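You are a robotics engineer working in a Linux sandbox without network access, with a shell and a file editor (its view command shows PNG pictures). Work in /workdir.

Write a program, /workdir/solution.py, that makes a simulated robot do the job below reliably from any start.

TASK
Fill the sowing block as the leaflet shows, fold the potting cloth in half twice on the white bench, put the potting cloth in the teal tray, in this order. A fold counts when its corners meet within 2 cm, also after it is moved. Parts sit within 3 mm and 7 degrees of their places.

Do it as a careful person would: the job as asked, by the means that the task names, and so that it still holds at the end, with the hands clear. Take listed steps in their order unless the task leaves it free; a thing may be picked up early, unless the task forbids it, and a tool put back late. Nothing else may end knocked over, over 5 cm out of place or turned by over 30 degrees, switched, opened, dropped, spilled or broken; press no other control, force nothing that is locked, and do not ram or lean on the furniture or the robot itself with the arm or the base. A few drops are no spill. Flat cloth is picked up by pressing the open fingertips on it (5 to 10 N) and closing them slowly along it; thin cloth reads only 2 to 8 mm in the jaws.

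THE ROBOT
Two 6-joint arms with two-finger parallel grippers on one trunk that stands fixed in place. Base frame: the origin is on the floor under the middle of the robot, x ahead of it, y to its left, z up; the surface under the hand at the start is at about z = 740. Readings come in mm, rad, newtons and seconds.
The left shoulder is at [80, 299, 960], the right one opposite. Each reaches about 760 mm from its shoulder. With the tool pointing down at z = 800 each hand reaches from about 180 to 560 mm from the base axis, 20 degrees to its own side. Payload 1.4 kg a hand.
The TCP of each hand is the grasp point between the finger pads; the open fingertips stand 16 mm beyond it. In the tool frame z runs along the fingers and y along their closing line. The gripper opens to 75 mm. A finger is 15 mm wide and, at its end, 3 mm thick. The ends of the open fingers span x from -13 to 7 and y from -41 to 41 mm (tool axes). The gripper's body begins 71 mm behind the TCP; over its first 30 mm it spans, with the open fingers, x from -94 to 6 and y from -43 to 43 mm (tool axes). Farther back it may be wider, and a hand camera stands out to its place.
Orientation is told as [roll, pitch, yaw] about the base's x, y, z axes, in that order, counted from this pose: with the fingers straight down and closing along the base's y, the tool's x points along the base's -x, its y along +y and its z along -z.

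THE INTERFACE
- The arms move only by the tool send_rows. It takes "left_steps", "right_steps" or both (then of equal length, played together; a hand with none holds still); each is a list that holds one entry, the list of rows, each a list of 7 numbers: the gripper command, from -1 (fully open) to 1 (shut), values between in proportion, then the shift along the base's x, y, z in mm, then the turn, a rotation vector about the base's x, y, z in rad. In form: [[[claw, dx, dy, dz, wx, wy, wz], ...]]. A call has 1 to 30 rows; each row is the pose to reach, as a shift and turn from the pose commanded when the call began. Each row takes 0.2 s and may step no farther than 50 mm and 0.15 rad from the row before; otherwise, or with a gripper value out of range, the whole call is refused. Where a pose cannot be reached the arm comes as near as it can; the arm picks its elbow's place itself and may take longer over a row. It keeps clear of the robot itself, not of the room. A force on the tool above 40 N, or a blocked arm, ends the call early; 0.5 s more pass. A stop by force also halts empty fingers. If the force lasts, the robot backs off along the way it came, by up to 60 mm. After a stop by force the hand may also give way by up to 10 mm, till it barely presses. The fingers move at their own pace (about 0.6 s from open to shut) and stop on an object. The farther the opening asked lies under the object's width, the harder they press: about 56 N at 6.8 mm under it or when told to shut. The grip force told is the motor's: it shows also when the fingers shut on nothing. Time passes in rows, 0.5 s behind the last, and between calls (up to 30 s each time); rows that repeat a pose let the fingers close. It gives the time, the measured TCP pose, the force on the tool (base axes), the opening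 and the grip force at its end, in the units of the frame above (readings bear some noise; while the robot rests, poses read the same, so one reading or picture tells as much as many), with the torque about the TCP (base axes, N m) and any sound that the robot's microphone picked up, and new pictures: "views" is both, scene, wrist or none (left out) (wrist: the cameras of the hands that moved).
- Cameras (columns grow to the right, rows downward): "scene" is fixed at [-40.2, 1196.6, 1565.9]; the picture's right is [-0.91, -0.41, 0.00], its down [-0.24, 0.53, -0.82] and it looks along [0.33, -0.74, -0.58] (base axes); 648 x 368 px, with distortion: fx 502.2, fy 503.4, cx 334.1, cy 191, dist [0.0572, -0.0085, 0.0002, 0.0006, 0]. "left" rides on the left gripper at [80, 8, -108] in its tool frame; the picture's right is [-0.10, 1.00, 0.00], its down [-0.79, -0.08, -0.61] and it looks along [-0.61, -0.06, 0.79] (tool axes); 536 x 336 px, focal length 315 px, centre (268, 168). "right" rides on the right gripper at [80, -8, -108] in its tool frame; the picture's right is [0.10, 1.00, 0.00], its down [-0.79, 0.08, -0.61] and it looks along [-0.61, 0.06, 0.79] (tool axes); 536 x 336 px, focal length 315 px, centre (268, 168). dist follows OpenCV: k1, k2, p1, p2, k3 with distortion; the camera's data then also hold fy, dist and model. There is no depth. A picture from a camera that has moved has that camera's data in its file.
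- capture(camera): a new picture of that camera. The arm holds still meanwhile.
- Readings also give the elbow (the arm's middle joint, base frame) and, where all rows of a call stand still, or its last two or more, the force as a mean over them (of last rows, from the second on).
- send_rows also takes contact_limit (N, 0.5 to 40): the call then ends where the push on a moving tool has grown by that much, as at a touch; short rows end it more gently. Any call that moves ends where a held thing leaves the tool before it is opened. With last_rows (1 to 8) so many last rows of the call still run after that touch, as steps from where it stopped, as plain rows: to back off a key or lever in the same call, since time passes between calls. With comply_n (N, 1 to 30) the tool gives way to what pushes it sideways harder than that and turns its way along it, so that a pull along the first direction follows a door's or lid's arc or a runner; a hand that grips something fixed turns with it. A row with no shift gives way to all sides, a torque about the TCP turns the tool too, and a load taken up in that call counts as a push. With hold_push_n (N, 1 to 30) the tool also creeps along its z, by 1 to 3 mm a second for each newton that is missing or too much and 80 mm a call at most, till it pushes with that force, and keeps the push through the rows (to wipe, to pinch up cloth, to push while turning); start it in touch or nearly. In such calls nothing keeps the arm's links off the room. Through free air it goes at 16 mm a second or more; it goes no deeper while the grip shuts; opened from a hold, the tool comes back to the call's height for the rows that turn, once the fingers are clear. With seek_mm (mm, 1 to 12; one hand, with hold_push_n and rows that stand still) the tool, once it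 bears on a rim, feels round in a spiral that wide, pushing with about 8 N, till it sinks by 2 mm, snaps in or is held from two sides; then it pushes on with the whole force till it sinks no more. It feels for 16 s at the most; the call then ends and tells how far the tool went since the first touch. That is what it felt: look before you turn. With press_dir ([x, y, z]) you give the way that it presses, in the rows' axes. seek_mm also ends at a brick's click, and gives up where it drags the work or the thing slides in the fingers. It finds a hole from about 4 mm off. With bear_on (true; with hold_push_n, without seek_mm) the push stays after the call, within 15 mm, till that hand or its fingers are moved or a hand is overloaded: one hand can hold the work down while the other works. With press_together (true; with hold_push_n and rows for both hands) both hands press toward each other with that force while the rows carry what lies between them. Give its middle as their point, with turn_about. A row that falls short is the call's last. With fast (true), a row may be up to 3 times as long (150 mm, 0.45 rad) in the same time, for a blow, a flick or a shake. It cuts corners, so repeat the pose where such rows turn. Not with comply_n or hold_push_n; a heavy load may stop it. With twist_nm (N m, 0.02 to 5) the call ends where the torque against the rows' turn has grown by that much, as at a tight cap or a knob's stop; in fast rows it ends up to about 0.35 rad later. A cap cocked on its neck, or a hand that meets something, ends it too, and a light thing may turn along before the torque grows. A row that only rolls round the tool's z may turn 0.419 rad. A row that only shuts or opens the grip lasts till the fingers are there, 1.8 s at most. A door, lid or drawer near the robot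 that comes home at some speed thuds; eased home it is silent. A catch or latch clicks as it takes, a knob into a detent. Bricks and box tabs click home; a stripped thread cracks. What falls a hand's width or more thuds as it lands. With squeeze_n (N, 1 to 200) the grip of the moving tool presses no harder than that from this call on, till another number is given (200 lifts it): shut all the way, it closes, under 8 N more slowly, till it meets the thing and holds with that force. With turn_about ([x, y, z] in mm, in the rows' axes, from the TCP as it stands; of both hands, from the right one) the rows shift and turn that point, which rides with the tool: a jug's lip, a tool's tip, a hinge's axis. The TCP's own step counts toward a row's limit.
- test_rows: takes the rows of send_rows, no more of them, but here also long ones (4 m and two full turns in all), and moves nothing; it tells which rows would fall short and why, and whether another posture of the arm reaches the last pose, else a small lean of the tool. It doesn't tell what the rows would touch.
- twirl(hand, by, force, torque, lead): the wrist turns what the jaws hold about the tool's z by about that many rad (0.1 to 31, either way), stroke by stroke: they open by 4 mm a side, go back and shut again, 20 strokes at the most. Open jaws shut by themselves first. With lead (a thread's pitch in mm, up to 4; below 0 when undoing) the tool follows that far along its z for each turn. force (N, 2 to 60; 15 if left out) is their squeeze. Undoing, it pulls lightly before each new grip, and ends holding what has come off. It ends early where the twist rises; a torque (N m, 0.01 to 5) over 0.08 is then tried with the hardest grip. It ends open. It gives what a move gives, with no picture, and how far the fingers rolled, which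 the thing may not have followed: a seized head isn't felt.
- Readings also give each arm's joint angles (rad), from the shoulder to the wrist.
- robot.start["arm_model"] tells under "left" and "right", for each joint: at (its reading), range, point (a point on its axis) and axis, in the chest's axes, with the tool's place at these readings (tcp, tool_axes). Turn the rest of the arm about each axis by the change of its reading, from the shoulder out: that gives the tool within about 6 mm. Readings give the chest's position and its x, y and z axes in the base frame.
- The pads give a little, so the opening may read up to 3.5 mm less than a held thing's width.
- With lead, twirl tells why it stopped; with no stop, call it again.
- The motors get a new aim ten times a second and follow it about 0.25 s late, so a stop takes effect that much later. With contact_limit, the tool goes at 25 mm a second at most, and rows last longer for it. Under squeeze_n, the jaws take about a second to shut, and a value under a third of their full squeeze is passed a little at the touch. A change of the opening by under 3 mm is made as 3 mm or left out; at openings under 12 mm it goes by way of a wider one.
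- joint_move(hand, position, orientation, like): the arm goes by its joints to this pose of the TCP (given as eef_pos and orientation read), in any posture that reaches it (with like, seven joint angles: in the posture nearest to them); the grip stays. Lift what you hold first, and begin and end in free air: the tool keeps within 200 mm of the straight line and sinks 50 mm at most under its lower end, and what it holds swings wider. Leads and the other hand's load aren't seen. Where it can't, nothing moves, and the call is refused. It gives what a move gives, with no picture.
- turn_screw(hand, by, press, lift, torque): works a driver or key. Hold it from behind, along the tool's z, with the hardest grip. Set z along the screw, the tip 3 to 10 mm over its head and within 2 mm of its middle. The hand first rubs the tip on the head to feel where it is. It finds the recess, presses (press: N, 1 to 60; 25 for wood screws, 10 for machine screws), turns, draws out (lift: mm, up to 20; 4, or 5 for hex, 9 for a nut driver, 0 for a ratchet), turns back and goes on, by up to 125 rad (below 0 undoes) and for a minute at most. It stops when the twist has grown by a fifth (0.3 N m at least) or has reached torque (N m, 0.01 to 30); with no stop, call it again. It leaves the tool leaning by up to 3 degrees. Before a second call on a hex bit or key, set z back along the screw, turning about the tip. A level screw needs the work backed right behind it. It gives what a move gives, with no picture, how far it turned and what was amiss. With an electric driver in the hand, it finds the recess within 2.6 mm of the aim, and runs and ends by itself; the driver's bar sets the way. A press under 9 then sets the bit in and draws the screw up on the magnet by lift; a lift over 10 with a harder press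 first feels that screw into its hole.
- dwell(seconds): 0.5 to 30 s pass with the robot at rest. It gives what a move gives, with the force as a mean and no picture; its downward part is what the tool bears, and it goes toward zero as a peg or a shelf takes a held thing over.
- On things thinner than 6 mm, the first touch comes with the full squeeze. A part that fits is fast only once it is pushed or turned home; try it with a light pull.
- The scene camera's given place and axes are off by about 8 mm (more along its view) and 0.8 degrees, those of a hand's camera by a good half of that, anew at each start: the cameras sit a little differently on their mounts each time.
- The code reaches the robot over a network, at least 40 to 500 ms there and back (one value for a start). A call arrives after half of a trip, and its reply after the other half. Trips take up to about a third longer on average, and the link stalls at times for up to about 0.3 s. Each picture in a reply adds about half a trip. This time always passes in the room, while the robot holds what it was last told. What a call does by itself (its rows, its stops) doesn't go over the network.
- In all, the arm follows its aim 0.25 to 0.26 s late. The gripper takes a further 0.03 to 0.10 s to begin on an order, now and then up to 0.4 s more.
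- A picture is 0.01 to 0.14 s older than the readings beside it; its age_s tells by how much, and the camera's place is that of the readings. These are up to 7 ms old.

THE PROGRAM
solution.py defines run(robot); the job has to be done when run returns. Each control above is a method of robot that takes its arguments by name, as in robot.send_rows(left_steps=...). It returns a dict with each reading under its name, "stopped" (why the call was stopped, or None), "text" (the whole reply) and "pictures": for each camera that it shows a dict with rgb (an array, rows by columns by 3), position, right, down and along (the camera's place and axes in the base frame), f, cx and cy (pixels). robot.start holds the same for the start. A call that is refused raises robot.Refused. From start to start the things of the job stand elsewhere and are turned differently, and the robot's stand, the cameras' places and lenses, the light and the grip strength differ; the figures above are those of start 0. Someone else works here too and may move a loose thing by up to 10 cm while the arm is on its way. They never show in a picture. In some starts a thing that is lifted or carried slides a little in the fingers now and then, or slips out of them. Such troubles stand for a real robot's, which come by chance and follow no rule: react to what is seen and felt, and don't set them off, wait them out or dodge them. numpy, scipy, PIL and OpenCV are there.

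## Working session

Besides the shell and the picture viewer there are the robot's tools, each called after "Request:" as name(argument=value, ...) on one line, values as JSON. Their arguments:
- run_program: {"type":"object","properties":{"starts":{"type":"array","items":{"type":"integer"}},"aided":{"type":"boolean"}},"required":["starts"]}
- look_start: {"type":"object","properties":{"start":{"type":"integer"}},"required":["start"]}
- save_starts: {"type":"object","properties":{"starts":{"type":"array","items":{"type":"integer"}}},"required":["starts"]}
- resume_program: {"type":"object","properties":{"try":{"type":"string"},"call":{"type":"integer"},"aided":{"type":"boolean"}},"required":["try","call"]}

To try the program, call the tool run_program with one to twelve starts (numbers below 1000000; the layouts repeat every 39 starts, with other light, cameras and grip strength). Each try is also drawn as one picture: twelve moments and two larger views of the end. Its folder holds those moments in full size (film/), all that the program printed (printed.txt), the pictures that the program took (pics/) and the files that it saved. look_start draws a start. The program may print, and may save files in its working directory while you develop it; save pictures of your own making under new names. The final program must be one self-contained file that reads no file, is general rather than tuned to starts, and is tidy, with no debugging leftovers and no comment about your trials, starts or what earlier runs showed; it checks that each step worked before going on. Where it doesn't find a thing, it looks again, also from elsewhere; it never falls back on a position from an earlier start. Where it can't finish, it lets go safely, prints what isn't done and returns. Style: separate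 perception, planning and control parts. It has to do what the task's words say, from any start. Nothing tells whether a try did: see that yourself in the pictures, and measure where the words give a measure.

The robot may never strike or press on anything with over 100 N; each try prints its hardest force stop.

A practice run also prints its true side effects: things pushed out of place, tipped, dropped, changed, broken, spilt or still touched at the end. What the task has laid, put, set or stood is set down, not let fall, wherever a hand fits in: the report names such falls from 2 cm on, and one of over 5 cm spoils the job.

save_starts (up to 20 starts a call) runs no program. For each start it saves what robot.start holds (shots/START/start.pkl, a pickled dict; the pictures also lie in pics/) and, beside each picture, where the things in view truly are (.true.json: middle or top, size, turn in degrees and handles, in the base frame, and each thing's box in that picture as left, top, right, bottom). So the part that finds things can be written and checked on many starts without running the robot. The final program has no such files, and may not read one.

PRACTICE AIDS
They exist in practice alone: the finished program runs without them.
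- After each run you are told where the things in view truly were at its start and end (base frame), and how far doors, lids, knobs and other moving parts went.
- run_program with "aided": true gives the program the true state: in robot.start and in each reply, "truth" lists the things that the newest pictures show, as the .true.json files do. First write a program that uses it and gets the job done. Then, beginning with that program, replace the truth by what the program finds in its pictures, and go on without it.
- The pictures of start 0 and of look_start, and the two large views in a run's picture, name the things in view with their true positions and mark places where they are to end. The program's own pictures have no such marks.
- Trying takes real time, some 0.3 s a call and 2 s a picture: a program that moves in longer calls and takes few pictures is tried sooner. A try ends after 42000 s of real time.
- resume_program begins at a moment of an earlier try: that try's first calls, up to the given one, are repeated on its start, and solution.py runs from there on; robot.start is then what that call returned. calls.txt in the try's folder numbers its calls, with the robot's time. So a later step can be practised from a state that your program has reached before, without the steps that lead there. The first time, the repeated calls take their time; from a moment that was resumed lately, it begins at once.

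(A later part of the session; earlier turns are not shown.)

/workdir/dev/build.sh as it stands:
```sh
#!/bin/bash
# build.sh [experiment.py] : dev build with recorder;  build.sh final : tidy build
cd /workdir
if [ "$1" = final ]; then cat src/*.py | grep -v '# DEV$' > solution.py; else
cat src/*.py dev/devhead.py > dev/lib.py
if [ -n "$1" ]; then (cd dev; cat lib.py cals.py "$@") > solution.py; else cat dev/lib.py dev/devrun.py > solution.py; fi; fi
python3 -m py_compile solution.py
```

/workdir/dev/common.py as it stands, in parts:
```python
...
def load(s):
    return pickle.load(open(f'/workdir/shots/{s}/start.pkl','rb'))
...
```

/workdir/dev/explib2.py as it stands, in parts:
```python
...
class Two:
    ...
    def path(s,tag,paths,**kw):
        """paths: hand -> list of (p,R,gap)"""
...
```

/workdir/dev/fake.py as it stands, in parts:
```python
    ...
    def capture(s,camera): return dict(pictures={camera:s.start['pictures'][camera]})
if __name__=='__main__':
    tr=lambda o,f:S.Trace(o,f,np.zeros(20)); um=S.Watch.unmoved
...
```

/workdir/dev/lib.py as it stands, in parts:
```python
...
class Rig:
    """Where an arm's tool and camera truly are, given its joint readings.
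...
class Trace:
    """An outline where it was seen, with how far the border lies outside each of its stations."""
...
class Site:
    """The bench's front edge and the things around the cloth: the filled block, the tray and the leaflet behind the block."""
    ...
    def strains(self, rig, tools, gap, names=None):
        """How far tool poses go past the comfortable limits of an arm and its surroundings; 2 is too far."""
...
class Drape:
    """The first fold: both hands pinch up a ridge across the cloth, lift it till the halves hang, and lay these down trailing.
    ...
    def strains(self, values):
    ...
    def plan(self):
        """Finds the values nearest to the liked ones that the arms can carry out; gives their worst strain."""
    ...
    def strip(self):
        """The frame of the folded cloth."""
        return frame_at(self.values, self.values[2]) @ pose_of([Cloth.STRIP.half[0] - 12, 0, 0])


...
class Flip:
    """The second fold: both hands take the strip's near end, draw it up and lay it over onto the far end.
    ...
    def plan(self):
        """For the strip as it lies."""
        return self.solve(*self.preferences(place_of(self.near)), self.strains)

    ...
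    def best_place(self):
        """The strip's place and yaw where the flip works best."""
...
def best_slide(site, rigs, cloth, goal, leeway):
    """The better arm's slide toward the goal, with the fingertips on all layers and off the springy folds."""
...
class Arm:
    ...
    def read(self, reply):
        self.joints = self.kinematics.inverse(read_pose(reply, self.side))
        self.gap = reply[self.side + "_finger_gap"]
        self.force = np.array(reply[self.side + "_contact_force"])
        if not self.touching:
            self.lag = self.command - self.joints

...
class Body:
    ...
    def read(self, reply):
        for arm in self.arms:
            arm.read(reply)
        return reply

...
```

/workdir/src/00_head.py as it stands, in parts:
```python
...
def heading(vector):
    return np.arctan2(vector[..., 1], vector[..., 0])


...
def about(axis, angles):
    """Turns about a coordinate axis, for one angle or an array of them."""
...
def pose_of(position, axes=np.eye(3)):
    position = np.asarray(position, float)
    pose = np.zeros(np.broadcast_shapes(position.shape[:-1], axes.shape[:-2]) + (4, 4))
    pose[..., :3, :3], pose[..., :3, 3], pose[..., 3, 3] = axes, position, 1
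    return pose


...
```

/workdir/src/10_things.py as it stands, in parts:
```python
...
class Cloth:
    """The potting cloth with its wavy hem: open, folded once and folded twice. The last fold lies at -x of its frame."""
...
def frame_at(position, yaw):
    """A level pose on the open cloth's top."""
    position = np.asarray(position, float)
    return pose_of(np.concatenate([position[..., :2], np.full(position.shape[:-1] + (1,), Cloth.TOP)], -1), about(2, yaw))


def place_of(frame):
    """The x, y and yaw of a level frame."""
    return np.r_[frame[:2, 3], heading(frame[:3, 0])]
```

```bash
cd /workdir/dev; nproc; echo "" > devrun.py; ./build.sh; time (seq 0 38 | xargs -P 4 -I{} sh -c 'K=drape,flip,haul,slide OMP_NUM_THREADS=1 python3 fake.py {} > /tmp/fk_{}.txt 2>&1'); for i in $(seq 0 38); do python3 - <<E
import re
t=open('/tmp/fk_$i.txt').read()
t=re.sub(r'drape ([\d.]+) \[([^,]*),([^,]*),([^,]*),[^\]]*\]',r'D\1(\2\3\4)',t)
t=re.sub(r'flip ([\d.]+) \[([^,]*),([^,]*),([^,]*),[^\]]*\]',r'F\1(\2\3\4)',t)
t=re.sub(r'flip inf False \|','',t)
t=re.sub(r'slide (\d) ([\d.]+) \[[^\]]*\] \[[^\]]*\]',r's\1:\2',t)
print(re.sub(r' +',' ',t.strip())[:260])
E
done
```

```text
2
0 [ 414. -343. -90.] D0.1(308 -40 1) |s0:3.0 |FAIL no hand can shift the cloth52
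1 [ 492. -460. -71.] D0.4(305 -97 1) |s1:0.4 |F0.3(283 -36 1) |s1:0.1 |haul -1 [26. 34. 37. 17.] |178
2 [ 562. -343. -69.] D0.6(319 -30 1) |s1:1.2 |F0.4(354 43 -3) |CLOSE 46 3 5 10 |s1:0.3 |haul -1 [26. 34. 37. 18.] |177
3 [ 581. -505. -109.] D0.5(309 -45 1) |s1:0.1 |F0.3(328 34 -2) |CLOSE 43 0 2 10 |s1:0.1 |s1:0.0 |s1:0.0 |s1:0.0 |s1:0.0 |s1:0.0 |s1:0.0 |FAIL the cloth does not get into the tray262
4 [ 618. -393. -75.] D5.2(319 -29 1) |s1:0.0 |D0.1(319 -29 1) |s1:1.2 |F0.4(359 34 -3) |CLOSE 58 3 5 10 |s1:0.3 |haul -1 [34. 46. 40. 20.] |201
5 [ 561. -403. -100.] D2.1(310 -70 1) |s1:0.1 |D0.2(309 -70 1) |s1:0.2 |F0.2(320 13 1) |s1:0.1 |haul -1 [23. 21. 40. 23.] |204
6 [ 467. -382. -116.] D0.1(310 -35 1) |s1:3.8 |FAIL no hand can shift the cloth52
7 [ 419. -475. -95.] D0.9(310 -56 0) |s1:0.1 |F0.2(328 32 -1) |s1:0.1 |haul -1 [13. 12. 39. 24.] |178
8 [ 494. -320. -90.] D0.1(309 -40 1) |s1:3.0 |FAIL no hand can shift the cloth51
9 [ 490. -358. -101.] D0.2(307 -32 1) |s1:2.2 |F0.3(323 30 -3) |CLOSE 41 0 2 10 |s1:0.2 |haul -1 [ 3. 4. 40. 27.] |173
10 [ 594. -419. -84.] D8.2(318 -55 0) |s1:0.0 |D0.1(319 -31 1) |s1:1.2 |F0.4(359 38 -4) |CLOSE 59 3 5 10 |s1:0.4 |haul -1 [29. 39. 40. 23.] |199
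11 [ 582. -432. -78.] D0.1(308 -34 1) |s1:0.1 |F0.3(329 29 -2) |s1:0.1 |haul -1 [31. 42. 39. 20.] |176
12 [ 624. -404. -89.] D0.2(321 -39 2) |s1:1.2 |F0.4(357 35 -3) |CLOSE 47 3 5 10 |s1:0.5 |haul -1 [37. 39. 40. 25.] |184
13 [ 611. -352. -95.] D7.9(319 -37 1) |s0:0.0 |D0.1(319 -30 1) |s1:1.2 |F0.3(355 43 -2) |CLOSE 59 2 4 10 |s1:0.3 |haul -1 [31. 27. 39. 27.] |209
14 [ 449. -399. -76.] D0.1(308 -35 1) |s1:0.5 |F0.3(324 -23 0) |s1:0.1 |s1:0.0 |haul -1 [15. 18. 38. 24.] |190
15 [ 475. -386. -90.] D0.1(306 -68 1) |s1:0.4 |F0.3(284 -4 -1) |s1:0.1 |haul -1 [13. 13. 38. 29.] |176
16 [ 497. -458. -101.] D0.2(312 -71 0) |s1:0.1 |F4.0(317 -54 -7) |s1:0.0 |F0.3(310 -57 -6) |s1:0.2 |haul -1 [13. 17. 40. 26.] |202
17 [ 577. -361. -120.] D0.1(308 -34 1) |s1:1.5 |F0.3(318 41 -1) |s1:0.2 |s1:0.1 |s1:0.1 |s1:0.0 |s1:0.1 |s1:0.1 |s1:0.0 |FAIL the cloth does not get into the tray261
18 [ 414. -408. -90.] D0.2(307 -70 2) |s1:0.3 |F0.2(282 -21 3) |CLOSE 44 0 2 10 |s1:0.1 |s1:0.0 |haul -1 [ 9. 9. 38. 27.] |190
19 [ 565. -404. -120.] D0.1(321 -27 2) |s1:1.2 |F0.3(359 37 -4) |CLOSE 43 0 2 10 |CLOSE 48 3 5 10 |s1:0.4 |s1:0.1 |s1:0.1 |s1:0.1 |s1:0.1 |s1:0.1 |s1:0.1 |FAIL the cloth does not get into the tray272
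20 [ 443. -328. -88.] D0.1(307 -36 1) |s1:2.5 |FAIL no hand can shift the cloth52
21 [ 450. -358. -90.] D0.1(308 -33 1) |s1:0.6 |F0.2(327 33 -1) |CLOSE 41 0 2 10 |s1:0.1 |s1:0.0 |haul -1 [ 9. 7. 38. 28.] |191
22 [ 417. -391. -106.] D0.1(308 -35 1) |s1:0.6 |F0.2(275 -4 4) |s1:0.1 |haul -1 [ 9. 6. 38. 28.] |171
23 [ 640. -447. -96.] D8.1(319 -54 1) |s1:0.0 |D0.1(319 -28 1) |s1:1.2 |F0.4(360 37 -4) |CLOSE 54 0 2 10 |CLOSE 59 3 5 10 |s1:0.7 |s1:0.0 |s1:0.0 |s1:0.0 |s1:0.0 |s1:0.0 |s1:0.0 |FAIL the cloth does not get into the tray280
24 [ 399. -340. -90.] D0.1(308 -33 1) |s1:2.5 |F0.3(320 47 -7) |CLOSE 42 0 2 9 |s1:0.1 |s1:0.0 |haul -1 [ 7. 5. 38. 28.] |190
25 [ 503. -412. -76.] D0.1(307 -59 1) |s1:0.2 |F0.2(295 14 -1) |s1:0.1 |haul -1 [22. 28. 38. 22.] |174
26 [ 475. -295. -91.] D4.0(321 -16 1) |s1:0.0 |D0.1(319 -16 1) |s1:3.5 |FAIL no hand can shift the cloth74
27 [ 436. -298. -105.] D0.2(309 3 1) |s1:4.2 |FAIL no hand can shift the cloth51
28 [ 452. -291. -90.] D0.1(309 -13 1) |s0:3.4 |FAIL no hand can shift the cloth51
29 [ 571. -371. -63.] D0.1(308 -36 1) |s1:0.1 |F0.3(328 32 -1) |CLOSE 42 0 2 10 |s1:0.1 |haul -1 [31. 43. 37. 17.] |175
30 [ 526. -365. -91.] D0.2(310 -85 2) |s1:2.5 |F0.2(281 27 2) |s1:0.1 |haul -1 [12. 16. 38. 21.] |175
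31 [ 477. -388. -67.] D0.1(309 -31 2) |s1:0.1 |F0.2(329 34 -1) |CLOSE 42 0 2 10 |s1:0.5 |haul -1 [19. 25. 37. 21.] |173
32 [ 563. -353. -95.] D0.1(308 -35 1) |s1:0.6 |F0.3(325 42 -3) |CLOSE 42 0 2 9 |s1:0.1 |haul -1 [18. 19. 40. 25.] |179
33 [ 389. -402. -95.] D0.2(301 -48 3) |s1:0.1 |F0.2(320 27 -1) |CLOSE 42 0 2 10 |s1:0.1 |haul -1 [12. 9. 37. 28.] |172
34 [ 466. -412. -90.] D0.1(307 -34 1) |s1:0.2 |F0.3(299 22 -1) |CLOSE 43 0 2 10 |CLOSE 44 2 9 10 |s1:0.1 |haul -1 [14. 14. 38. 26.] |177
35 [ 642. -395. -97.] D0.2(319 -33 1) |s1:1.2 |F0.4(359 37 -4) |CLOSE 47 3 5 10 |s1:0.5 |s1:0.0 |s1:0.0 |s1:0.0 |s1:0.0 |s1:0.0 |s1:0.0 |FAIL the cloth does not get into the tray254
36 [ 344. -428. -83.] D0.2(308 -50 1) |s1:0.1 |F0.3(316 -58 -2) |s1:0.1 |s1:0.0 |haul -1 [13. 10. 37. 27.] |194
37 [ 513. -425. -58.] D0.2(307 -59 1) |s1:0.1 |F0.2(320 28 -1) |s1:0.1 |haul -1 [29. 39. 39. 12.] |178
38 [ 565. -406. -94.] D0.1(308 -33 1) |s1:0.1 |F0.3(329 36 -2) |CLOSE 42 0 2 10 |s1:0.1 |haul -1 [22. 26. 38. 25.] |178
real	4m41.575s
user	8m18.570s
sys	0m53.011s
```

```bash
cd /workdir/dev; cat > p1.py <<'E'
import sys; sys.path.insert(0,'/workdir/dev'); from fake import *
def world(n):
    l=LAY[n%39]; C=l['C']; c=C.mean(0); t=l['tray'] or [c[0],c[1]-320,-90]
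    st=dict(load(n)); rigs=[S.Rig(st,a) for a in ('left','right')]
    block=S.pose_of([*l['block'][:2],768],S.about(2,l['block'][2]*S.DEG))
    site=S.Site(max(160,l['edge']),block,S.frame_at(t[:2],t[2]*S.DEG)@S.pose_of(-S.UP))
    tr=lambda o,f:S.Trace(o,f,np.zeros(20))
    return l,site,rigs,tr(S.Cloth.OPEN,S.frame_at(c,S.heading(C[0]+C[3]-C[1]-C[2])-np.pi/2)),tr
if __name__=='__main__':
  for n in map(int,sys.argv[1:]):
    l,site,rigs,cloth,tr=world(n); print(n,'edge',l['edge'],'block',np.round(l['block']),'tray',np.round(l['tray']),'cloth',np.round(S.place_of(cloth.frame)/[1,1,S.DEG]))
    d=S.Drape(site,rigs,cloth); d.plan(); strip=tr(S.Cloth.STRIP,d.strip); goal=S.Flip(site,rigs,strip).best_place()
    print('  strip',np.round(S.place_of(strip.frame)/[1,1,S.DEG]),'goal',np.round(goal/[1,1,S.DEG]))
    s,strain=S.best_slide(site,rigs,strip,goal,np.array([12,12,5*S.DEG])); v=s.values[None]; x=s.strains(v)[0]
    print('  slide',rigs.index(s.rig),round(strain,1),np.round(s.values/[1,1,S.DEG,1,1,S.DEG,S.DEG,S.DEG]),'arm',x[:72].max().round(1),'tips',x[72:80].max().round(1),'room',x[80:80+192].reshape(6,32).max(1).round(1),'edge',x[272:].reshape(6,32).max(1).round(1))
E
python3 p1.py 0 6 8 20 26 27 28 9 30 2; python3 - <<'E'
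import pickle,numpy as np
L=pickle.load(open('/workdir/dev/layouts.pkl','rb'))
for n in range(39):
    l=L[n]; print(n,l['edge'],np.round(l['block']).astype(int).tolist(),l['tray'] and np.round(l['tray']).astype(int).tolist(),np.round(l['C'].mean(0)[:2]).astype(int).tolist(),end=' ; ')
E
```

```text
0 153.0 [530, 283, -99] None [414, -23] ; 1 203.0 [525, 223, -90] [492, -460, -71] [398, -79] ; 2 303.0 [602, 335, -88] [562, -343, -69] [534, 22] ; 3 253.0 [620, 237, -78] [581, -505, -109] [518, -128] ; 4 303.0 [640, 317, 103] [618, -393, -75] [548, -34] ; 5 253.0 [552, 247, -92] [561, -403, -100] [529, -88] ; 6 153.0 [507, 291, 82] [467, -382, -116] [364, -40] ; 7 253.0 [617, 266, -76] [419, -475, -95] [527, -110] ; 8 253.0 [572, 481, 84] None [494, 0] ; 9 153.0 [547, 344, -95] [490, -358, -101] [411, 20] ; 10 303.0 [654, 307, -89] [594, -419, -84] [579, -87] ; 11 253.0 [598, 337, -72] [582, -432, -78] [453, -92] ; 12 303.0 [676, 299, -73] [624, -404, -89] [528, -100] ; 13 303.0 [623, 280, -88] [611, -352, -95] [558, -48] ; 14 203.0 [530, 311, 97] [449, -399, -76] [414, -30] ; 15 203.0 [513, 250, -90] None [475, -66] ; 16 153.0 [499, 247, -96] [497, -458, -101] [374, -92] ; 17 253.0 [620, 345, -100] [577, -361, -120] [506, 6] ; 18 203.0 [513, 250, -90] None [414, -88] ; 19 303.0 [643, 310, -115] [565, -404, -120] [519, -46] ; 20 253.0 [619, 312, -78] [443, -328, -88] [492, -38] ; 21 253.0 [612, 335, -94] None [450, -38] ; 22 153.0 [524, 335, -103] [417, -391, -106] [400, -30] ; 23 303.0 [634, 317, -136] [640, -447, -96] [570, -96] ; 24 153.0 [531, 337, 89] [399, -340, -90] [421, -38] ; 25 203.0 [549, 258, -95] [503, -412, -76] [474, -96] ; 26 303.0 [670, 392, -77] [475, -295, -91] [556, 13] ; 27 203.0 [557, 412, 93] [436, -298, -105] [398, 38] ; 28 203.0 [558, 395, -99] None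 [452, 29] ; 29 253.0 [637, 342, 97] [571, -371, -63] [456, -22] ; 30 203.0 [552, 238, -86] [526, -365, -91] [469, -84] ; 31 253.0 [596, 343, 101] [477, -388, -67] [500, -33] ; 32 253.0 [576, 399, -85] [563, -353, -95] [506, -26] ; 33 203.0 [576, 253, -86] [389, -402, -95] [464, -94] ; 34 203.0 [552, 298, -108] None [466, -92] ; 35 303.0 [615, 282, -87] [642, -395, -97] [498, -102] ; 36 153.0 [524, 271, -84] [344, -428, -83] [366, -91] ; 37 203.0 [576, 251, -100] [513, -425, -58] [442, -90] ; 38 253.0 [637, 417, -99] [565, -406, -94] [484, -28] ; AttributeError: 'NoneType' object has no attribute 'rint'

The above exception was the direct cause of the following exception:

Traceback (most recent call last):
  File "/workdir/dev/p1.py", line 11, in <module>
    l,site,rigs,cloth,tr=world(n); print(n,'edge',l['edge'],'block',np.round(l['block']),'tray',np.round(l['tray']),'cloth',np.round(S.place_of(cloth.frame)/[1,1,S.DEG]))
                                                                                                ~~~~~~~~^^^^^^^^^^^
TypeError: loop of ufunc does not support argument 0 of type NoneType which has no callable rint method
```

```bash
cd /workdir/dev; sed -i "s/np.round(l\['tray'\])/l['tray'] and np.round(l['tray'])/" p1.py; python3 p1.py 6 20 26 27 9 30 2; ls /workdir/runs | sed 's/_start.*//' | uniq | tail -3; ls -d /workdir/runs/*_start{0,8,18} 2>/dev/null | tail; ls /workdir/runs/057_start16
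```

```text
6 edge 153.0 block [507. 291.  82.] tray [ 467. -382. -116.] cloth [364. -40.   0.]
  strip [382. -33.   1.] goal [ 480. -130.   90.]
  slide 1 3.8 [ 476. -110.   85.  -39.  -60.    0.    2.   11.] arm 0.1 tips 0.1 room [0.  0.2 3.8 0.1 0.  0.8] edge [0. 0. 0. 0. 0. 0.]
20 edge 253.0 block [619. 312. -78.] tray [ 443. -328.  -88.] cloth [492. -38.   3.]
  strip [379. -35.   1.] goal [489. -64.  90.]
  slide 1 2.5 [ 469.  -22.   87.  -15. -101.  -39.    7.   28.] arm 0.0 tips 0.1 room [0.  1.7 2.5 0.6 0.  0. ] edge [0. 0. 0. 0. 0. 0.]
26 edge 303.0 block [670. 392. -77.] tray [ 475. -295.  -91.] cloth [556.  13.   4.]
  strip [393. -15.   1.] goal [505. -63.  91.]
  slide 1 3.5 [486.  14.  85. -19. -99. -33.   3.  35.] arm 0.1 tips 0.3 room [0.  3.5 3.5 0.7 0.  0. ] edge [0.  0.8 1.2 1.1 0.5 0. ]
27 edge 203.0 block [557. 412.  93.] tray [ 436. -298. -105.] cloth [398.  38.   2.]
  strip [381.   4.   1.] goal [490. -61.  91.]
  slide 1 4.2 [478. -12.  92. -33. -83. -10.  -0.  39.] arm 0.1 tips 0.1 room [0.  4.2 3.2 0.  0.  0.1] edge [0. 0. 0. 0. 0. 0.]
9 edge 153.0 block [547. 344. -95.] tray [ 490. -358. -101.] cloth [411.  20.   1.]
  strip [379. -30.   1.] goal [484. -78.  90.]
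  slide 1 2.2 [480. -63.  87. -39. -79.  -1.   0.  33.] arm 0.1 tips 0.1 room [0.  0.2 2.2 0.  0.  0.2] edge [0. 0. 0. 0. 0. 0.]
30 edge 203.0 block [552. 238. -86.] tray [ 526. -365.  -91.] cloth [469. -84.  10.]
  strip [382. -83.   2.] goal [458. -82.  92.]
  slide 1 2.5 [ 446.  -51.   92.   -9. -107.  -50.    7.   23.] arm 0.1 tips 0.1 room [0.  1.3 2.5 0.  0.  0. ] edge [0. 0. 0. 0. 0. 0.]
2 edge 303.0 block [602. 335. -88.] tray [ 562. -343.  -69.] cloth [534.  22.   2.]
  strip [391. -29.   1.] goal [506. -62.  92.]
  slide 1 1.2 [511. -49.  87. -27. -91. -19.   0.  40.] arm 0.1 tips 0.2 room [0.  0.  0.  0.8 0.  0. ] edge [0.  0.9 1.2 0.9 0.  0. ]
055
056
057
/workdir/runs/004_start8
/workdir/runs/005_start18
/workdir/runs/011_start0
/workdir/runs/012_start0
/workdir/runs/014_start0
/workdir/runs/015_start0
/workdir/runs/016_start0
/workdir/runs/017_start0
cal.pkl
calls.txt
film
film.png
log.pkl
log.txt
pics
printed.txt
solution.py
```

```bash
cd /workdir/dev; cat > v1.py <<'E'
V={n:{} for n in (16,55,94,133,172,211,250,11,12,13,2,4,6,7,10,14,23,30,36)}
def vary(F,v): pass
E
./build.sh cw.py v1.py
```

```text
(no output)
```

Request:
run_program(starts=[16,55,94,133,11,12,13,14,7,36], aided=true)

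```text
start 16: the program ran to its end; ended at 569 s after 340 calls; force stops 0; side effects: none; picture: runs/058_start16/film.png
truly, at the start (base frame, mm): sowing block middle [499.0, 247.0, 754.0], turned -96.0 degrees; red seed tube middle [197.0, 170.0, 769.0], turned -68.0 degrees; yellow seed tube middle [308.0, 392.0, 769.0], turned 50.0 degrees; blue seed tube middle [356.0, 390.0, 769.0], turned -172.0 degrees; green seed tube middle [210.0, 452.0, 769.0], turned -107.0 degrees; purple seed tube middle [184.0, 294.0, 769.0], turned -54.0 degrees; soil tamper middle [307.0, 143.0, 775.0], turned 129.0 degrees; dust blower middle [359.0, 301.0, 782.0], turned -43.0 degrees; leaf brush middle [221.0, 356.0, 781.0], turned 102.0 degrees; dropper bottle middle [277.0, 293.0, 780.0], turned -9.0 degrees; seedling dibber middle [312.0, 219.0, 784.0], turned -116.0 degrees; potting cloth middle [379.0, -95.0, 741.0], its own corners [[187.0, 54.0, 742.0], [221.0, -268.0, 741.0], [562.0, -238.0, 741.0], [528.0, 84.0, 741.0]], 100% lying open; white bench top [498.0, -50.0, 740.0], turned -90.0 degrees; teal tray top [497.0, -458.0, 744.0], turned -101.0 degrees
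truly, at the end (base frame, mm): sowing block middle [499.0, 247.0, 754.0], turned -96.0 degrees; red seed tube middle [197.0, 170.0, 769.0], turned -68.0 degrees; yellow seed tube middle [308.0, 392.0, 769.0], turned 50.0 degrees; blue seed tube middle [356.0, 390.0, 769.0], turned -172.0 degrees; green seed tube middle [210.0, 452.0, 769.0], turned -107.0 degrees; purple seed tube middle [184.0, 294.0, 769.0], turned -54.0 degrees; soil tamper middle [307.0, 143.0, 775.0], turned 129.0 degrees; dust blower middle [359.0, 301.0, 782.0], turned -43.0 degrees; leaf brush middle [221.0, 356.0, 781.0], turned 102.0 degrees; dropper bottle middle [277.0, 293.0, 780.0], turned -9.0 degrees; seedling dibber middle [312.0, 219.0, 784.0], turned -116.0 degrees; potting cloth middle [507.0, -206.0, 745.0], its own corners [[428.0, -125.0, 754.0], [430.0, -133.0, 741.0], [428.0, -131.0, 743.0], [434.0, -123.0, 753.0]], 27% lying open; white bench top [498.0, -50.0, 740.0], turned -90.0 degrees; teal tray top [497.0, -458.0, 744.0], turned -101.0 degrees; teal tray middle [497.0, -458.0, 752.0], turned -101.0 degrees; potted blunt-leaved haworthia middle [778.0, -390.0, 778.0], turned -95.0 degrees

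start 55: the program ran to its end; ended at 394 s after 238 calls; force stops 0; side effects: none; picture: runs/058_start55/film.png
truly, at the start (base frame, mm): sowing block middle [499.0, 247.0, 754.0], turned -96.0 degrees; red seed tube middle [197.0, 170.0, 769.0], turned -68.0 degrees; yellow seed tube middle [308.0, 392.0, 769.0], turned 50.0 degrees; blue seed tube middle [356.0, 390.0, 769.0], turned -172.0 degrees; green seed tube middle [210.0, 452.0, 769.0], turned -107.0 degrees; purple seed tube middle [184.0, 294.0, 769.0], turned -54.0 degrees; soil tamper middle [307.0, 143.0, 775.0], turned 129.0 degrees; dust blower middle [359.0, 301.0, 782.0], turned -43.0 degrees; leaf brush middle [221.0, 356.0, 781.0], turned 102.0 degrees; dropper bottle middle [277.0, 293.0, 780.0], turned -9.0 degrees; seedling dibber middle [312.0, 219.0, 784.0], turned -116.0 degrees; potting cloth middle [379.0, -95.0, 741.0], its own corners [[187.0, 54.0, 742.0], [221.0, -268.0, 741.0], [562.0, -238.0, 741.0], [528.0, 84.0, 741.0]], 100% lying open; white bench top [498.0, -50.0, 740.0], turned -90.0 degrees; sowing leaflet middle [720.0, 210.0, 873.0], turned -87.0 degrees
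truly, at the end (base frame, mm): sowing block middle [499.0, 247.0, 754.0], turned -96.0 degrees; yellow seed tube middle [308.0, 392.0, 769.0], turned 50.0 degrees; blue seed tube middle [356.0, 390.0, 769.0], turned -172.0 degrees; green seed tube middle [210.0, 452.0, 769.0], turned -107.0 degrees; purple seed tube middle [184.0, 294.0, 769.0], turned -54.0 degrees; soil tamper middle [307.0, 143.0, 775.0], turned 129.0 degrees; dust blower middle [359.0, 301.0, 782.0], turned -43.0 degrees; leaf brush middle [221.0, 356.0, 781.0], turned 102.0 degrees; dropper bottle middle [277.0, 293.0, 780.0], turned -9.0 degrees; seedling dibber middle [312.0, 219.0, 784.0], turned -116.0 degrees; potting cloth middle [493.0, -464.0, 749.0], its own corners [[410.0, -403.0, 757.0], [436.0, -378.0, 745.0], [412.0, -392.0, 745.0], [408.0, -381.0, 749.0]], 27% lying open; white bench top [498.0, -50.0, 740.0], turned -90.0 degrees; teal tray top [497.0, -458.0, 744.0], turned -101.0 degrees; teal tray middle [497.0, -458.0, 752.0], turned -101.0 degrees; potted olive haworthia middle [763.0, -485.0, 787.0], turned -88.0 degrees; potted sparse haworthia middle [778.0, -580.0, 782.0], turned -81.0 degrees

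start 94: the program ran to its end; ended at 541 s after 336 calls; force stops 0; side effects: none; picture: runs/058_start94/film.png
truly, at the start (base frame, mm): sowing block middle [499.0, 247.0, 754.0], turned -96.0 degrees; red seed tube middle [197.0, 170.0, 769.0], turned -68.0 degrees; yellow seed tube middle [308.0, 392.0, 769.0], turned 50.0 degrees; blue seed tube middle [356.0, 390.0, 769.0], turned -172.0 degrees; green seed tube middle [210.0, 452.0, 769.0], turned -107.0 degrees; purple seed tube middle [184.0, 294.0, 769.0], turned -54.0 degrees; soil tamper middle [307.0, 143.0, 775.0], turned 129.0 degrees; dust blower middle [359.0, 301.0, 782.0], turned -43.0 degrees; leaf brush middle [221.0, 356.0, 781.0], turned 102.0 degrees; dropper bottle middle [277.0, 293.0, 780.0], turned -9.0 degrees; seedling dibber middle [312.0, 219.0, 784.0], turned -116.0 degrees; potting cloth middle [379.0, -95.0, 741.0], its own corners [[187.0, 54.0, 742.0], [221.0, -268.0, 741.0], [562.0, -238.0, 741.0], [528.0, 84.0, 741.0]], 100% lying open; white bench top [498.0, -50.0, 740.0], turned -90.0 degrees
truly, at the end (base frame, mm): sowing block middle [499.0, 247.0, 754.0], turned -96.0 degrees; red seed tube middle [197.0, 170.0, 769.0], turned -68.0 degrees; yellow seed tube middle [308.0, 392.0, 769.0], turned 50.0 degrees; green seed tube middle [210.0, 452.0, 769.0], turned -107.0 degrees; purple seed tube middle [184.0, 294.0, 769.0], turned -54.0 degrees; soil tamper middle [307.0, 143.0, 775.0], turned 129.0 degrees; dust blower middle [359.0, 301.0, 782.0], turned -43.0 degrees; leaf brush middle [221.0, 356.0, 781.0], turned 102.0 degrees; dropper bottle middle [277.0, 293.0, 780.0], turned -9.0 degrees; seedling dibber middle [312.0,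 219.0, 784.0], turned -116.0 degrees; potting cloth middle [516.0, -202.0, 744.0], its own corners [[437.0, -122.0, 754.0], [437.0, -129.0, 741.0], [437.0, -125.0, 742.0], [442.0, -118.0, 747.0]], 27% lying open; white bench top [498.0, -50.0, 740.0], turned -90.0 degrees; teal tray top [497.0, -458.0, 744.0], turned -101.0 degrees; teal tray middle [497.0, -458.0, 752.0], turned -101.0 degrees; potted blunt-leaved haworthia middle [778.0, -390.0, 778.0], turned -95.0 degrees; potted olive haworthia middle [763.0, -485.0, 787.0], turned -88.0 degrees

start 133: the program ran to its end; ended at 690 s after 344 calls; force stops 0; side effects: none; picture: runs/058_start133/film.png
truly, at the start (base frame, mm): sowing block middle [499.0, 247.0, 754.0], turned -96.0 degrees; red seed tube middle [197.0, 170.0, 769.0], turned -68.0 degrees; yellow seed tube middle [308.0, 392.0, 769.0], turned 50.0 degrees; blue seed tube middle [356.0, 390.0, 769.0], turned -172.0 degrees; green seed tube middle [210.0, 452.0, 769.0], turned -107.0 degrees; purple seed tube middle [184.0, 294.0, 769.0], turned -54.0 degrees; soil tamper middle [307.0, 143.0, 775.0], turned 129.0 degrees; dust blower middle [359.0, 301.0, 782.0], turned -43.0 degrees; leaf brush middle [221.0, 356.0, 781.0], turned 102.0 degrees; dropper bottle middle [277.0, 293.0, 780.0], turned -9.0 degrees; seedling dibber middle [312.0, 219.0, 784.0], turned -116.0 degrees; potting cloth middle [379.0, -95.0, 741.0], its own corners [[187.0, 54.0, 742.0], [221.0, -268.0, 741.0], [562.0, -238.0, 741.0], [528.0, 84.0, 741.0]], 100% lying open; white bench top [498.0, -50.0, 740.0], turned -90.0 degrees; teal tray top [497.0, -458.0, 744.0], turned -101.0 degrees
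truly, at the end (base frame, mm): sowing block middle [499.0, 247.0, 754.0], turned -96.0 degrees; yellow seed tube middle [308.0, 392.0, 769.0], turned 50.0 degrees; blue seed tube middle [356.0, 390.0, 769.0], turned -172.0 degrees; green seed tube middle [210.0, 452.0, 769.0], turned -107.0 degrees; purple seed tube middle [184.0, 294.0, 769.0], turned -54.0 degrees; soil tamper middle [307.0, 143.0, 775.0], turned 129.0 degrees; dust blower middle [359.0, 301.0, 782.0], turned -43.0 degrees; leaf brush middle [221.0, 356.0, 781.0], turned 102.0 degrees; dropper bottle middle [277.0, 293.0, 780.0], turned -9.0 degrees; seedling dibber middle [312.0, 219.0, 784.0], turned -116.0 degrees; potting cloth middle [513.0, -206.0, 745.0], its own corners [[434.0, -125.0, 754.0], [435.0, -133.0, 741.0], [434.0, -130.0, 743.0], [440.0, -124.0, 752.0]], 26% lying open; white bench top [498.0, -50.0, 740.0], turned -90.0 degrees; teal tray top [497.0, -458.0, 744.0], turned -101.0 degrees; teal tray middle [497.0, -458.0, 752.0], turned -101.0 degrees; potted blunt-leaved haworthia middle [778.0, -390.0, 778.0], turned -95.0 degrees; potted olive haworthia middle [763.0, -485.0, 787.0], turned -88.0 degrees

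start 11: the program ran to its end; ended at 644 s after 345 calls; force stops 0; side effects: none; picture: runs/058_start11/film.png
truly, at the start (base frame, mm): sowing block middle [598.0, 337.0, 754.0], turned -72.0 degrees; red seed tube middle [437.0, 446.0, 769.0], turned 99.0 degrees; yellow seed tube middle [401.0, 359.0, 769.0], turned -3.0 degrees; blue seed tube middle [552.0, 142.0, 769.0], turned 13.0 degrees; green seed tube middle [464.0, 218.0, 769.0], turned -7.0 degrees; purple seed tube middle [344.0, 147.0, 769.0], turned 26.0 degrees; soil tamper middle [332.0, 318.0, 775.0], turned -93.0 degrees; dust blower middle [287.0, 375.0, 782.0], turned 103.0 degrees; leaf brush middle [390.0, 304.0, 781.0], turned -36.0 degrees; dropper bottle middle [473.0, 120.0, 780.0], turned 164.0 degrees; seedling dibber middle [300.0, 211.0, 784.0], turned 17.0 degrees; potting cloth middle [457.0, -96.0, 741.0], its own corners [[272.0, 62.0, 742.0], [291.0, -261.0, 741.0], [634.0, -247.0, 741.0], [614.0, 76.0, 741.0]], 100% lying open; white bench top [598.0, -50.0, 740.0], turned -90.0 degrees; teal tray top [582.0, -432.0, 744.0], turned -78.0 degrees
truly, at the end (base frame, mm): sowing block middle [598.0, 337.0, 754.0], turned -72.0 degrees; red seed tube middle [437.0, 446.0, 769.0], turned 99.0 degrees; blue seed tube middle [552.0, 142.0, 769.0], turned 13.0 degrees; dropper bottle middle [473.0, 120.0, 780.0], turned 164.0 degrees; seedling dibber middle [300.0, 211.0, 784.0], turned 17.0 degrees; potting cloth middle [514.0, -204.0, 745.0], its own corners [[413.0, -157.0, 753.0], [415.0, -162.0, 741.0], [414.0, -159.0, 743.0], [417.0, -150.0, 751.0]], 27% lying open; white bench top [598.0, -50.0, 740.0], turned -90.0 degrees; teal tray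 top [582.0, -432.0, 744.0], turned -78.0 degrees; teal tray middle [582.0, -432.0, 752.0], turned -78.0 degrees; potted blunt-leaved haworthia middle [878.0, -390.0, 778.0], turned -95.0 degrees

start 12: the program ran to its end; ended at 397 s after 252 calls; force stops 0; side effects: none; picture: runs/058_start12/film.png
truly, at the start (base frame, mm): sowing block middle [676.0, 299.0, 754.0], turned -73.0 degrees; red seed tube middle [481.0, 439.0, 769.0], turned 110.0 degrees; yellow seed tube middle [379.0, 232.0, 769.0], turned 161.0 degrees; blue seed tube middle [474.0, 162.0, 769.0], turned 109.0 degrees; green seed tube middle [332.0, 110.0, 769.0], turned 102.0 degrees; purple seed tube middle [336.0, 291.0, 769.0], turned 71.0 degrees; soil tamper middle [529.0, 166.0, 775.0], turned 84.0 degrees; dust blower middle [478.0, 251.0, 782.0], turned -126.0 degrees; leaf brush middle [537.0, 346.0, 781.0], turned -121.0 degrees; dropper bottle middle [431.0, 111.0, 780.0], turned -172.0 degrees; seedling dibber middle [367.0, 346.0, 784.0], turned 129.0 degrees; potting cloth middle [532.0, -103.0, 741.0], its own corners [[341.0, 47.0, 742.0], [373.0, -275.0, 741.0], [714.0, -247.0, 741.0], [682.0, 75.0, 741.0]], 100% lying open; white bench top [648.0, -50.0, 740.0], turned -90.0 degrees; teal tray top [624.0, -404.0, 744.0], turned -89.0 degrees
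truly, at the end (base frame, mm): sowing block middle [676.0, 299.0, 754.0], turned -73.0 degrees; red seed tube middle [481.0, 439.0, 769.0], turned 110.0 degrees; blue seed tube middle [474.0, 162.0, 769.0], turned 109.0 degrees; purple seed tube middle [336.0, 291.0, 769.0], turned 71.0 degrees; soil tamper middle [529.0, 166.0, 775.0], turned 84.0 degrees; dust blower middle [478.0, 251.0, 782.0], turned -126.0 degrees; leaf brush middle [537.0, 346.0, 781.0], turned -121.0 degrees; seedling dibber middle [367.0, 346.0, 784.0], turned 129.0 degrees; potting cloth middle [629.0, -406.0, 749.0], its own corners [[546.0, -335.0, 764.0], [547.0, -336.0, 745.0], [548.0, -332.0, 747.0], [566.0, -333.0, 758.0]], 26% lying open; white bench top [648.0, -50.0, 740.0], turned -90.0 degrees; teal tray top [624.0, -404.0, 744.0], turned -89.0 degrees; teal tray middle [624.0, -404.0, 752.0], turned -89.0 degrees; black point tile middle [351.0, 856.0, 766.0], turned -90.0 degrees

start 13: the program ran to its end; ended at 731 s after 363 calls; force stops 0; side effects: none; picture: runs/058_start13/film.png
truly, at the start (base frame, mm): sowing block middle [623.0, 280.0, 754.0], turned -88.0 degrees; red seed tube middle [672.0, 474.0, 769.0], turned 107.0 degrees; yellow seed tube middle [474.0, 239.0, 769.0], turned 177.0 degrees; blue seed tube middle [526.0, 207.0, 769.0], turned 41.0 degrees; green seed tube middle [496.0, 316.0, 769.0], turned -158.0 degrees; purple seed tube middle [453.0, 480.0, 769.0], turned 36.0 degrees; soil tamper middle [341.0, 192.0, 775.0], turned -159.0 degrees; dust blower middle [434.0, 379.0, 782.0], turned -24.0 degrees; leaf brush middle [400.0, 163.0, 781.0], turned -118.0 degrees; dropper bottle middle [465.0, 160.0,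 780.0], turned 138.0 degrees; seedling dibber middle [386.0, 468.0, 784.0], turned -163.0 degrees; potting cloth middle [562.0, -51.0, 741.0], its own corners [[371.0, 99.0, 742.0], [403.0, -223.0, 741.0], [744.0, -195.0, 741.0], [712.0, 127.0, 741.0]], 100% lying open; white bench top [648.0, 0.0, 740.0], turned -90.0 degrees; teal tray top [611.0, -352.0, 744.0], turned -95.0 degrees
truly, at the end (base frame, mm): sowing block middle [623.0, 280.0, 754.0], turned -88.0 degrees; red seed tube middle [672.0, 474.0, 769.0], turned 107.0 degrees; yellow seed tube middle [474.0, 239.0, 769.0], turned 177.0 degrees; blue seed tube middle [526.0, 207.0, 769.0], turned 41.0 degrees; green seed tube middle [496.0, 316.0, 769.0], turned -158.0 degrees; purple seed tube middle [453.0, 480.0, 769.0], turned 36.0 degrees; soil tamper middle [341.0, 192.0, 775.0], turned -159.0 degrees; dust blower middle [434.0, 379.0, 782.0], turned -24.0 degrees; leaf brush middle [400.0, 163.0, 781.0], turned -118.0 degrees; dropper bottle middle [465.0, 160.0, 780.0], turned 138.0 degrees; potting cloth middle [522.0, -120.0, 745.0], its own corners [[413.0, -93.0, 754.0], [416.0, -103.0, 741.0], [414.0, -101.0, 743.0], [420.0, -84.0, 753.0]], 27% lying open; white bench top [648.0, 0.0, 740.0], turned -90.0 degrees; teal tray top [611.0, -352.0, 744.0], turned -95.0 degrees; teal tray middle [611.0, -352.0, 752.0], turned -95.0 degrees

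start 14: the program ran to its end; ended at 676 s after 385 calls; force stops 0; side effects: none; picture: runs/058_start14/film.png
truly, at the start (base frame, mm): sowing block middle [530.0, 311.0, 754.0], turned 97.0 degrees; red seed tube middle [489.0, 528.0, 769.0], turned -122.0 degrees; yellow seed tube middle [354.0, 434.0, 769.0], turned -107.0 degrees; blue seed tube middle [308.0, 383.0, 769.0], turned 69.0 degrees; green seed tube middle [312.0, 177.0, 769.0], turned -6.0 degrees; purple seed tube middle [419.0, 351.0, 769.0], turned -129.0 degrees; soil tamper middle [252.0, 380.0, 775.0], turned 117.0 degrees; dust blower middle [331.0, 310.0, 782.0], turned -11.0 degrees; leaf brush middle [412.0, 170.0, 781.0], turned -116.0 degrees; dropper bottle middle [249.0, 442.0, 780.0], turned 120.0 degrees; seedling dibber middle [274.0, 267.0, 784.0], turned 10.0 degrees; potting cloth middle [418.0, -33.0, 741.0], its own corners [[242.0, 135.0, 742.0], [243.0, -189.0, 741.0], [586.0, -194.0, 741.0], [585.0, 130.0, 741.0]], 100% lying open; white bench top [548.0, 0.0, 740.0], turned -90.0 degrees; sowing leaflet middle [745.0, 326.0, 873.0], turned -91.0 degrees
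truly, at the end (base frame, mm): sowing block middle [530.0, 311.0, 754.0], turned 97.0 degrees; red seed tube middle [489.0, 528.0, 769.0], turned -122.0 degrees; yellow seed tube middle [354.0, 434.0, 769.0], turned -107.0 degrees; blue seed tube middle [308.0, 383.0, 769.0], turned 69.0 degrees; green seed tube middle [312.0, 177.0, 769.0], turned -6.0 degrees; soil tamper middle [252.0, 380.0, 775.0], turned 117.0 degrees; dust blower middle [331.0, 310.0, 782.0], turned -11.0 degrees; leaf brush middle [412.0, 170.0, 781.0], turned -116.0 degrees; dropper bottle middle [249.0, 442.0, 780.0], turned 120.0 degrees; seedling dibber middle [274.0, 267.0, 784.0], turned 10.0 degrees; potting cloth middle [387.0, -176.0, 745.0], its own corners [[285.0, -126.0, 755.0], [292.0, -128.0, 741.0], [290.0, -126.0, 743.0], [293.0, -119.0, 752.0]], 27% lying open; white bench top [548.0, 0.0, 740.0], turned -90.0 degrees; teal tray middle [449.0, -399.0, 752.0], turned -76.0 degrees

start 7: the program ran to its end; ended at 625 s after 300 calls; force stops 1, the hardest at 105 N; side effects: none; picture: runs/058_start7/film.png
truly, at the start (base frame, mm): sowing block middle [617.0, 266.0, 754.0], turned -76.0 degrees; red seed tube middle [300.0, 316.0, 769.0], turned 81.0 degrees; yellow seed tube middle [475.0, 267.0, 769.0], turned 94.0 degrees; blue seed tube middle [442.0, 224.0, 769.0], turned -95.0 degrees; green seed tube middle [427.0, 299.0, 769.0], turned 68.0 degrees; purple seed tube middle [488.0, 97.0, 769.0], turned -180.0 degrees; soil tamper middle [314.0, 243.0, 775.0], turned -94.0 degrees; dust blower middle [444.0, 363.0, 782.0], turned 163.0 degrees; leaf brush middle [475.0, 55.0, 782.0], turned 112.0 degrees; dropper bottle middle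 [448.0, 424.0, 780.0], turned 45.0 degrees; seedling dibber middle [393.0, 209.0, 784.0], turned -109.0 degrees; potting cloth middle [532.0, -113.0, 741.0], its own corners [[361.0, 59.0, 742.0], [352.0, -264.0, 741.0], [695.0, -278.0, 741.0], [701.0, 45.0, 741.0]], 100% lying open; white bench top [598.0, -100.0, 740.0], turned -90.0 degrees; black point tile middle [301.0, 806.0, 766.0], turned -90.0 degrees
truly, at the end (base frame, mm): sowing block middle [617.0, 266.0, 754.0], turned -76.0 degrees; red seed tube middle [300.0, 316.0, 769.0], turned 81.0 degrees; yellow seed tube middle [475.0, 267.0, 769.0], turned 94.0 degrees; blue seed tube middle [442.0, 224.0, 769.0], turned -95.0 degrees; green seed tube middle [427.0, 299.0, 769.0], turned 68.0 degrees; purple seed tube middle [488.0, 97.0, 769.0], turned -180.0 degrees; soil tamper middle [314.0, 243.0, 775.0], turned -94.0 degrees; dust blower middle [444.0, 363.0, 782.0], turned 163.0 degrees; leaf brush middle [399.0, 42.0, 754.0], turned 102.0 degrees; dropper bottle middle [448.0, 424.0, 780.0], turned 45.0 degrees; seedling dibber middle [393.0, 209.0, 784.0], turned -109.0 degrees; potting cloth middle [505.0, -51.0, 744.0], its own corners [[344.0, -68.0, 741.0], [636.0, 42.0, 741.0], [658.0, 44.0, 741.0], [344.0, 16.0, 741.0]], 50% lying open; white bench top [598.0, -100.0, 740.0], turned -90.0 degrees; teal tray top [419.0, -475.0, 744.0], turned -95.0 degrees

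start 36: the program ran to its end; ended at 493 s after 238 calls; force stops 0; side effects: none; picture: runs/058_start36/film.png
truly, at the start (base frame, mm): sowing block middle [524.0, 271.0, 754.0], turned -84.0 degrees; red seed tube middle [383.0, 399.0, 769.0], turned -159.0 degrees; yellow seed tube middle [320.0, 288.0, 769.0], turned 5.0 degrees; blue seed tube middle [409.0, 105.0, 769.0], turned -79.0 degrees; purple seed tube middle [233.0, 201.0, 769.0], turned 11.0 degrees; soil tamper middle [316.0, 351.0, 775.0], turned -52.0 degrees; dust blower middle [383.0, 463.0, 782.0], turned -12.0 degrees; leaf brush middle [327.0, 168.0, 781.0], turned 36.0 degrees; dropper bottle middle [381.0, 204.0, 780.0], turned 161.0 degrees; seedling dibber middle [255.0, 285.0, 784.0], turned -66.0 degrees; potting cloth middle [371.0, -94.0, 741.0], its own corners [[182.0, 59.0, 742.0], [209.0, -263.0, 741.0], [551.0, -241.0, 741.0], [524.0, 82.0, 741.0]], 100% lying open; white bench top [498.0, -50.0, 740.0], turned -90.0 degrees; teal tray top [344.0, -428.0, 744.0], turned -83.0 degrees
truly, at the end (base frame, mm): sowing block middle [524.0, 271.0, 754.0], turned -84.0 degrees; red seed tube middle [383.0, 399.0, 769.0], turned -159.0 degrees; yellow seed tube middle [320.0, 288.0, 769.0], turned 5.0 degrees; blue seed tube middle [426.0, 212.0, 752.0], turned -92.0 degrees; purple seed tube middle [233.0, 201.0, 769.0], turned 11.0 degrees; soil tamper middle [316.0, 351.0, 775.0], turned -52.0 degrees; dust blower middle [383.0, 463.0, 782.0], turned -12.0 degrees; leaf brush middle [327.0, 168.0, 781.0], turned 36.0 degrees; dropper bottle middle [381.0, 204.0, 780.0], turned 161.0 degrees; seedling dibber middle [255.0, 285.0, 784.0],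 turned -66.0 degrees; potting cloth middle [347.0, -428.0, 749.0], its own corners [[257.0, -375.0, 762.0], [255.0, -358.0, 745.0], [255.0, -358.0, 747.0], [267.0, -360.0, 753.0]], 27% lying open; teal tray top [344.0, -428.0, 744.0], turned -83.0 degrees; teal tray middle [344.0, -428.0, 752.0], turned -83.0 degrees
```

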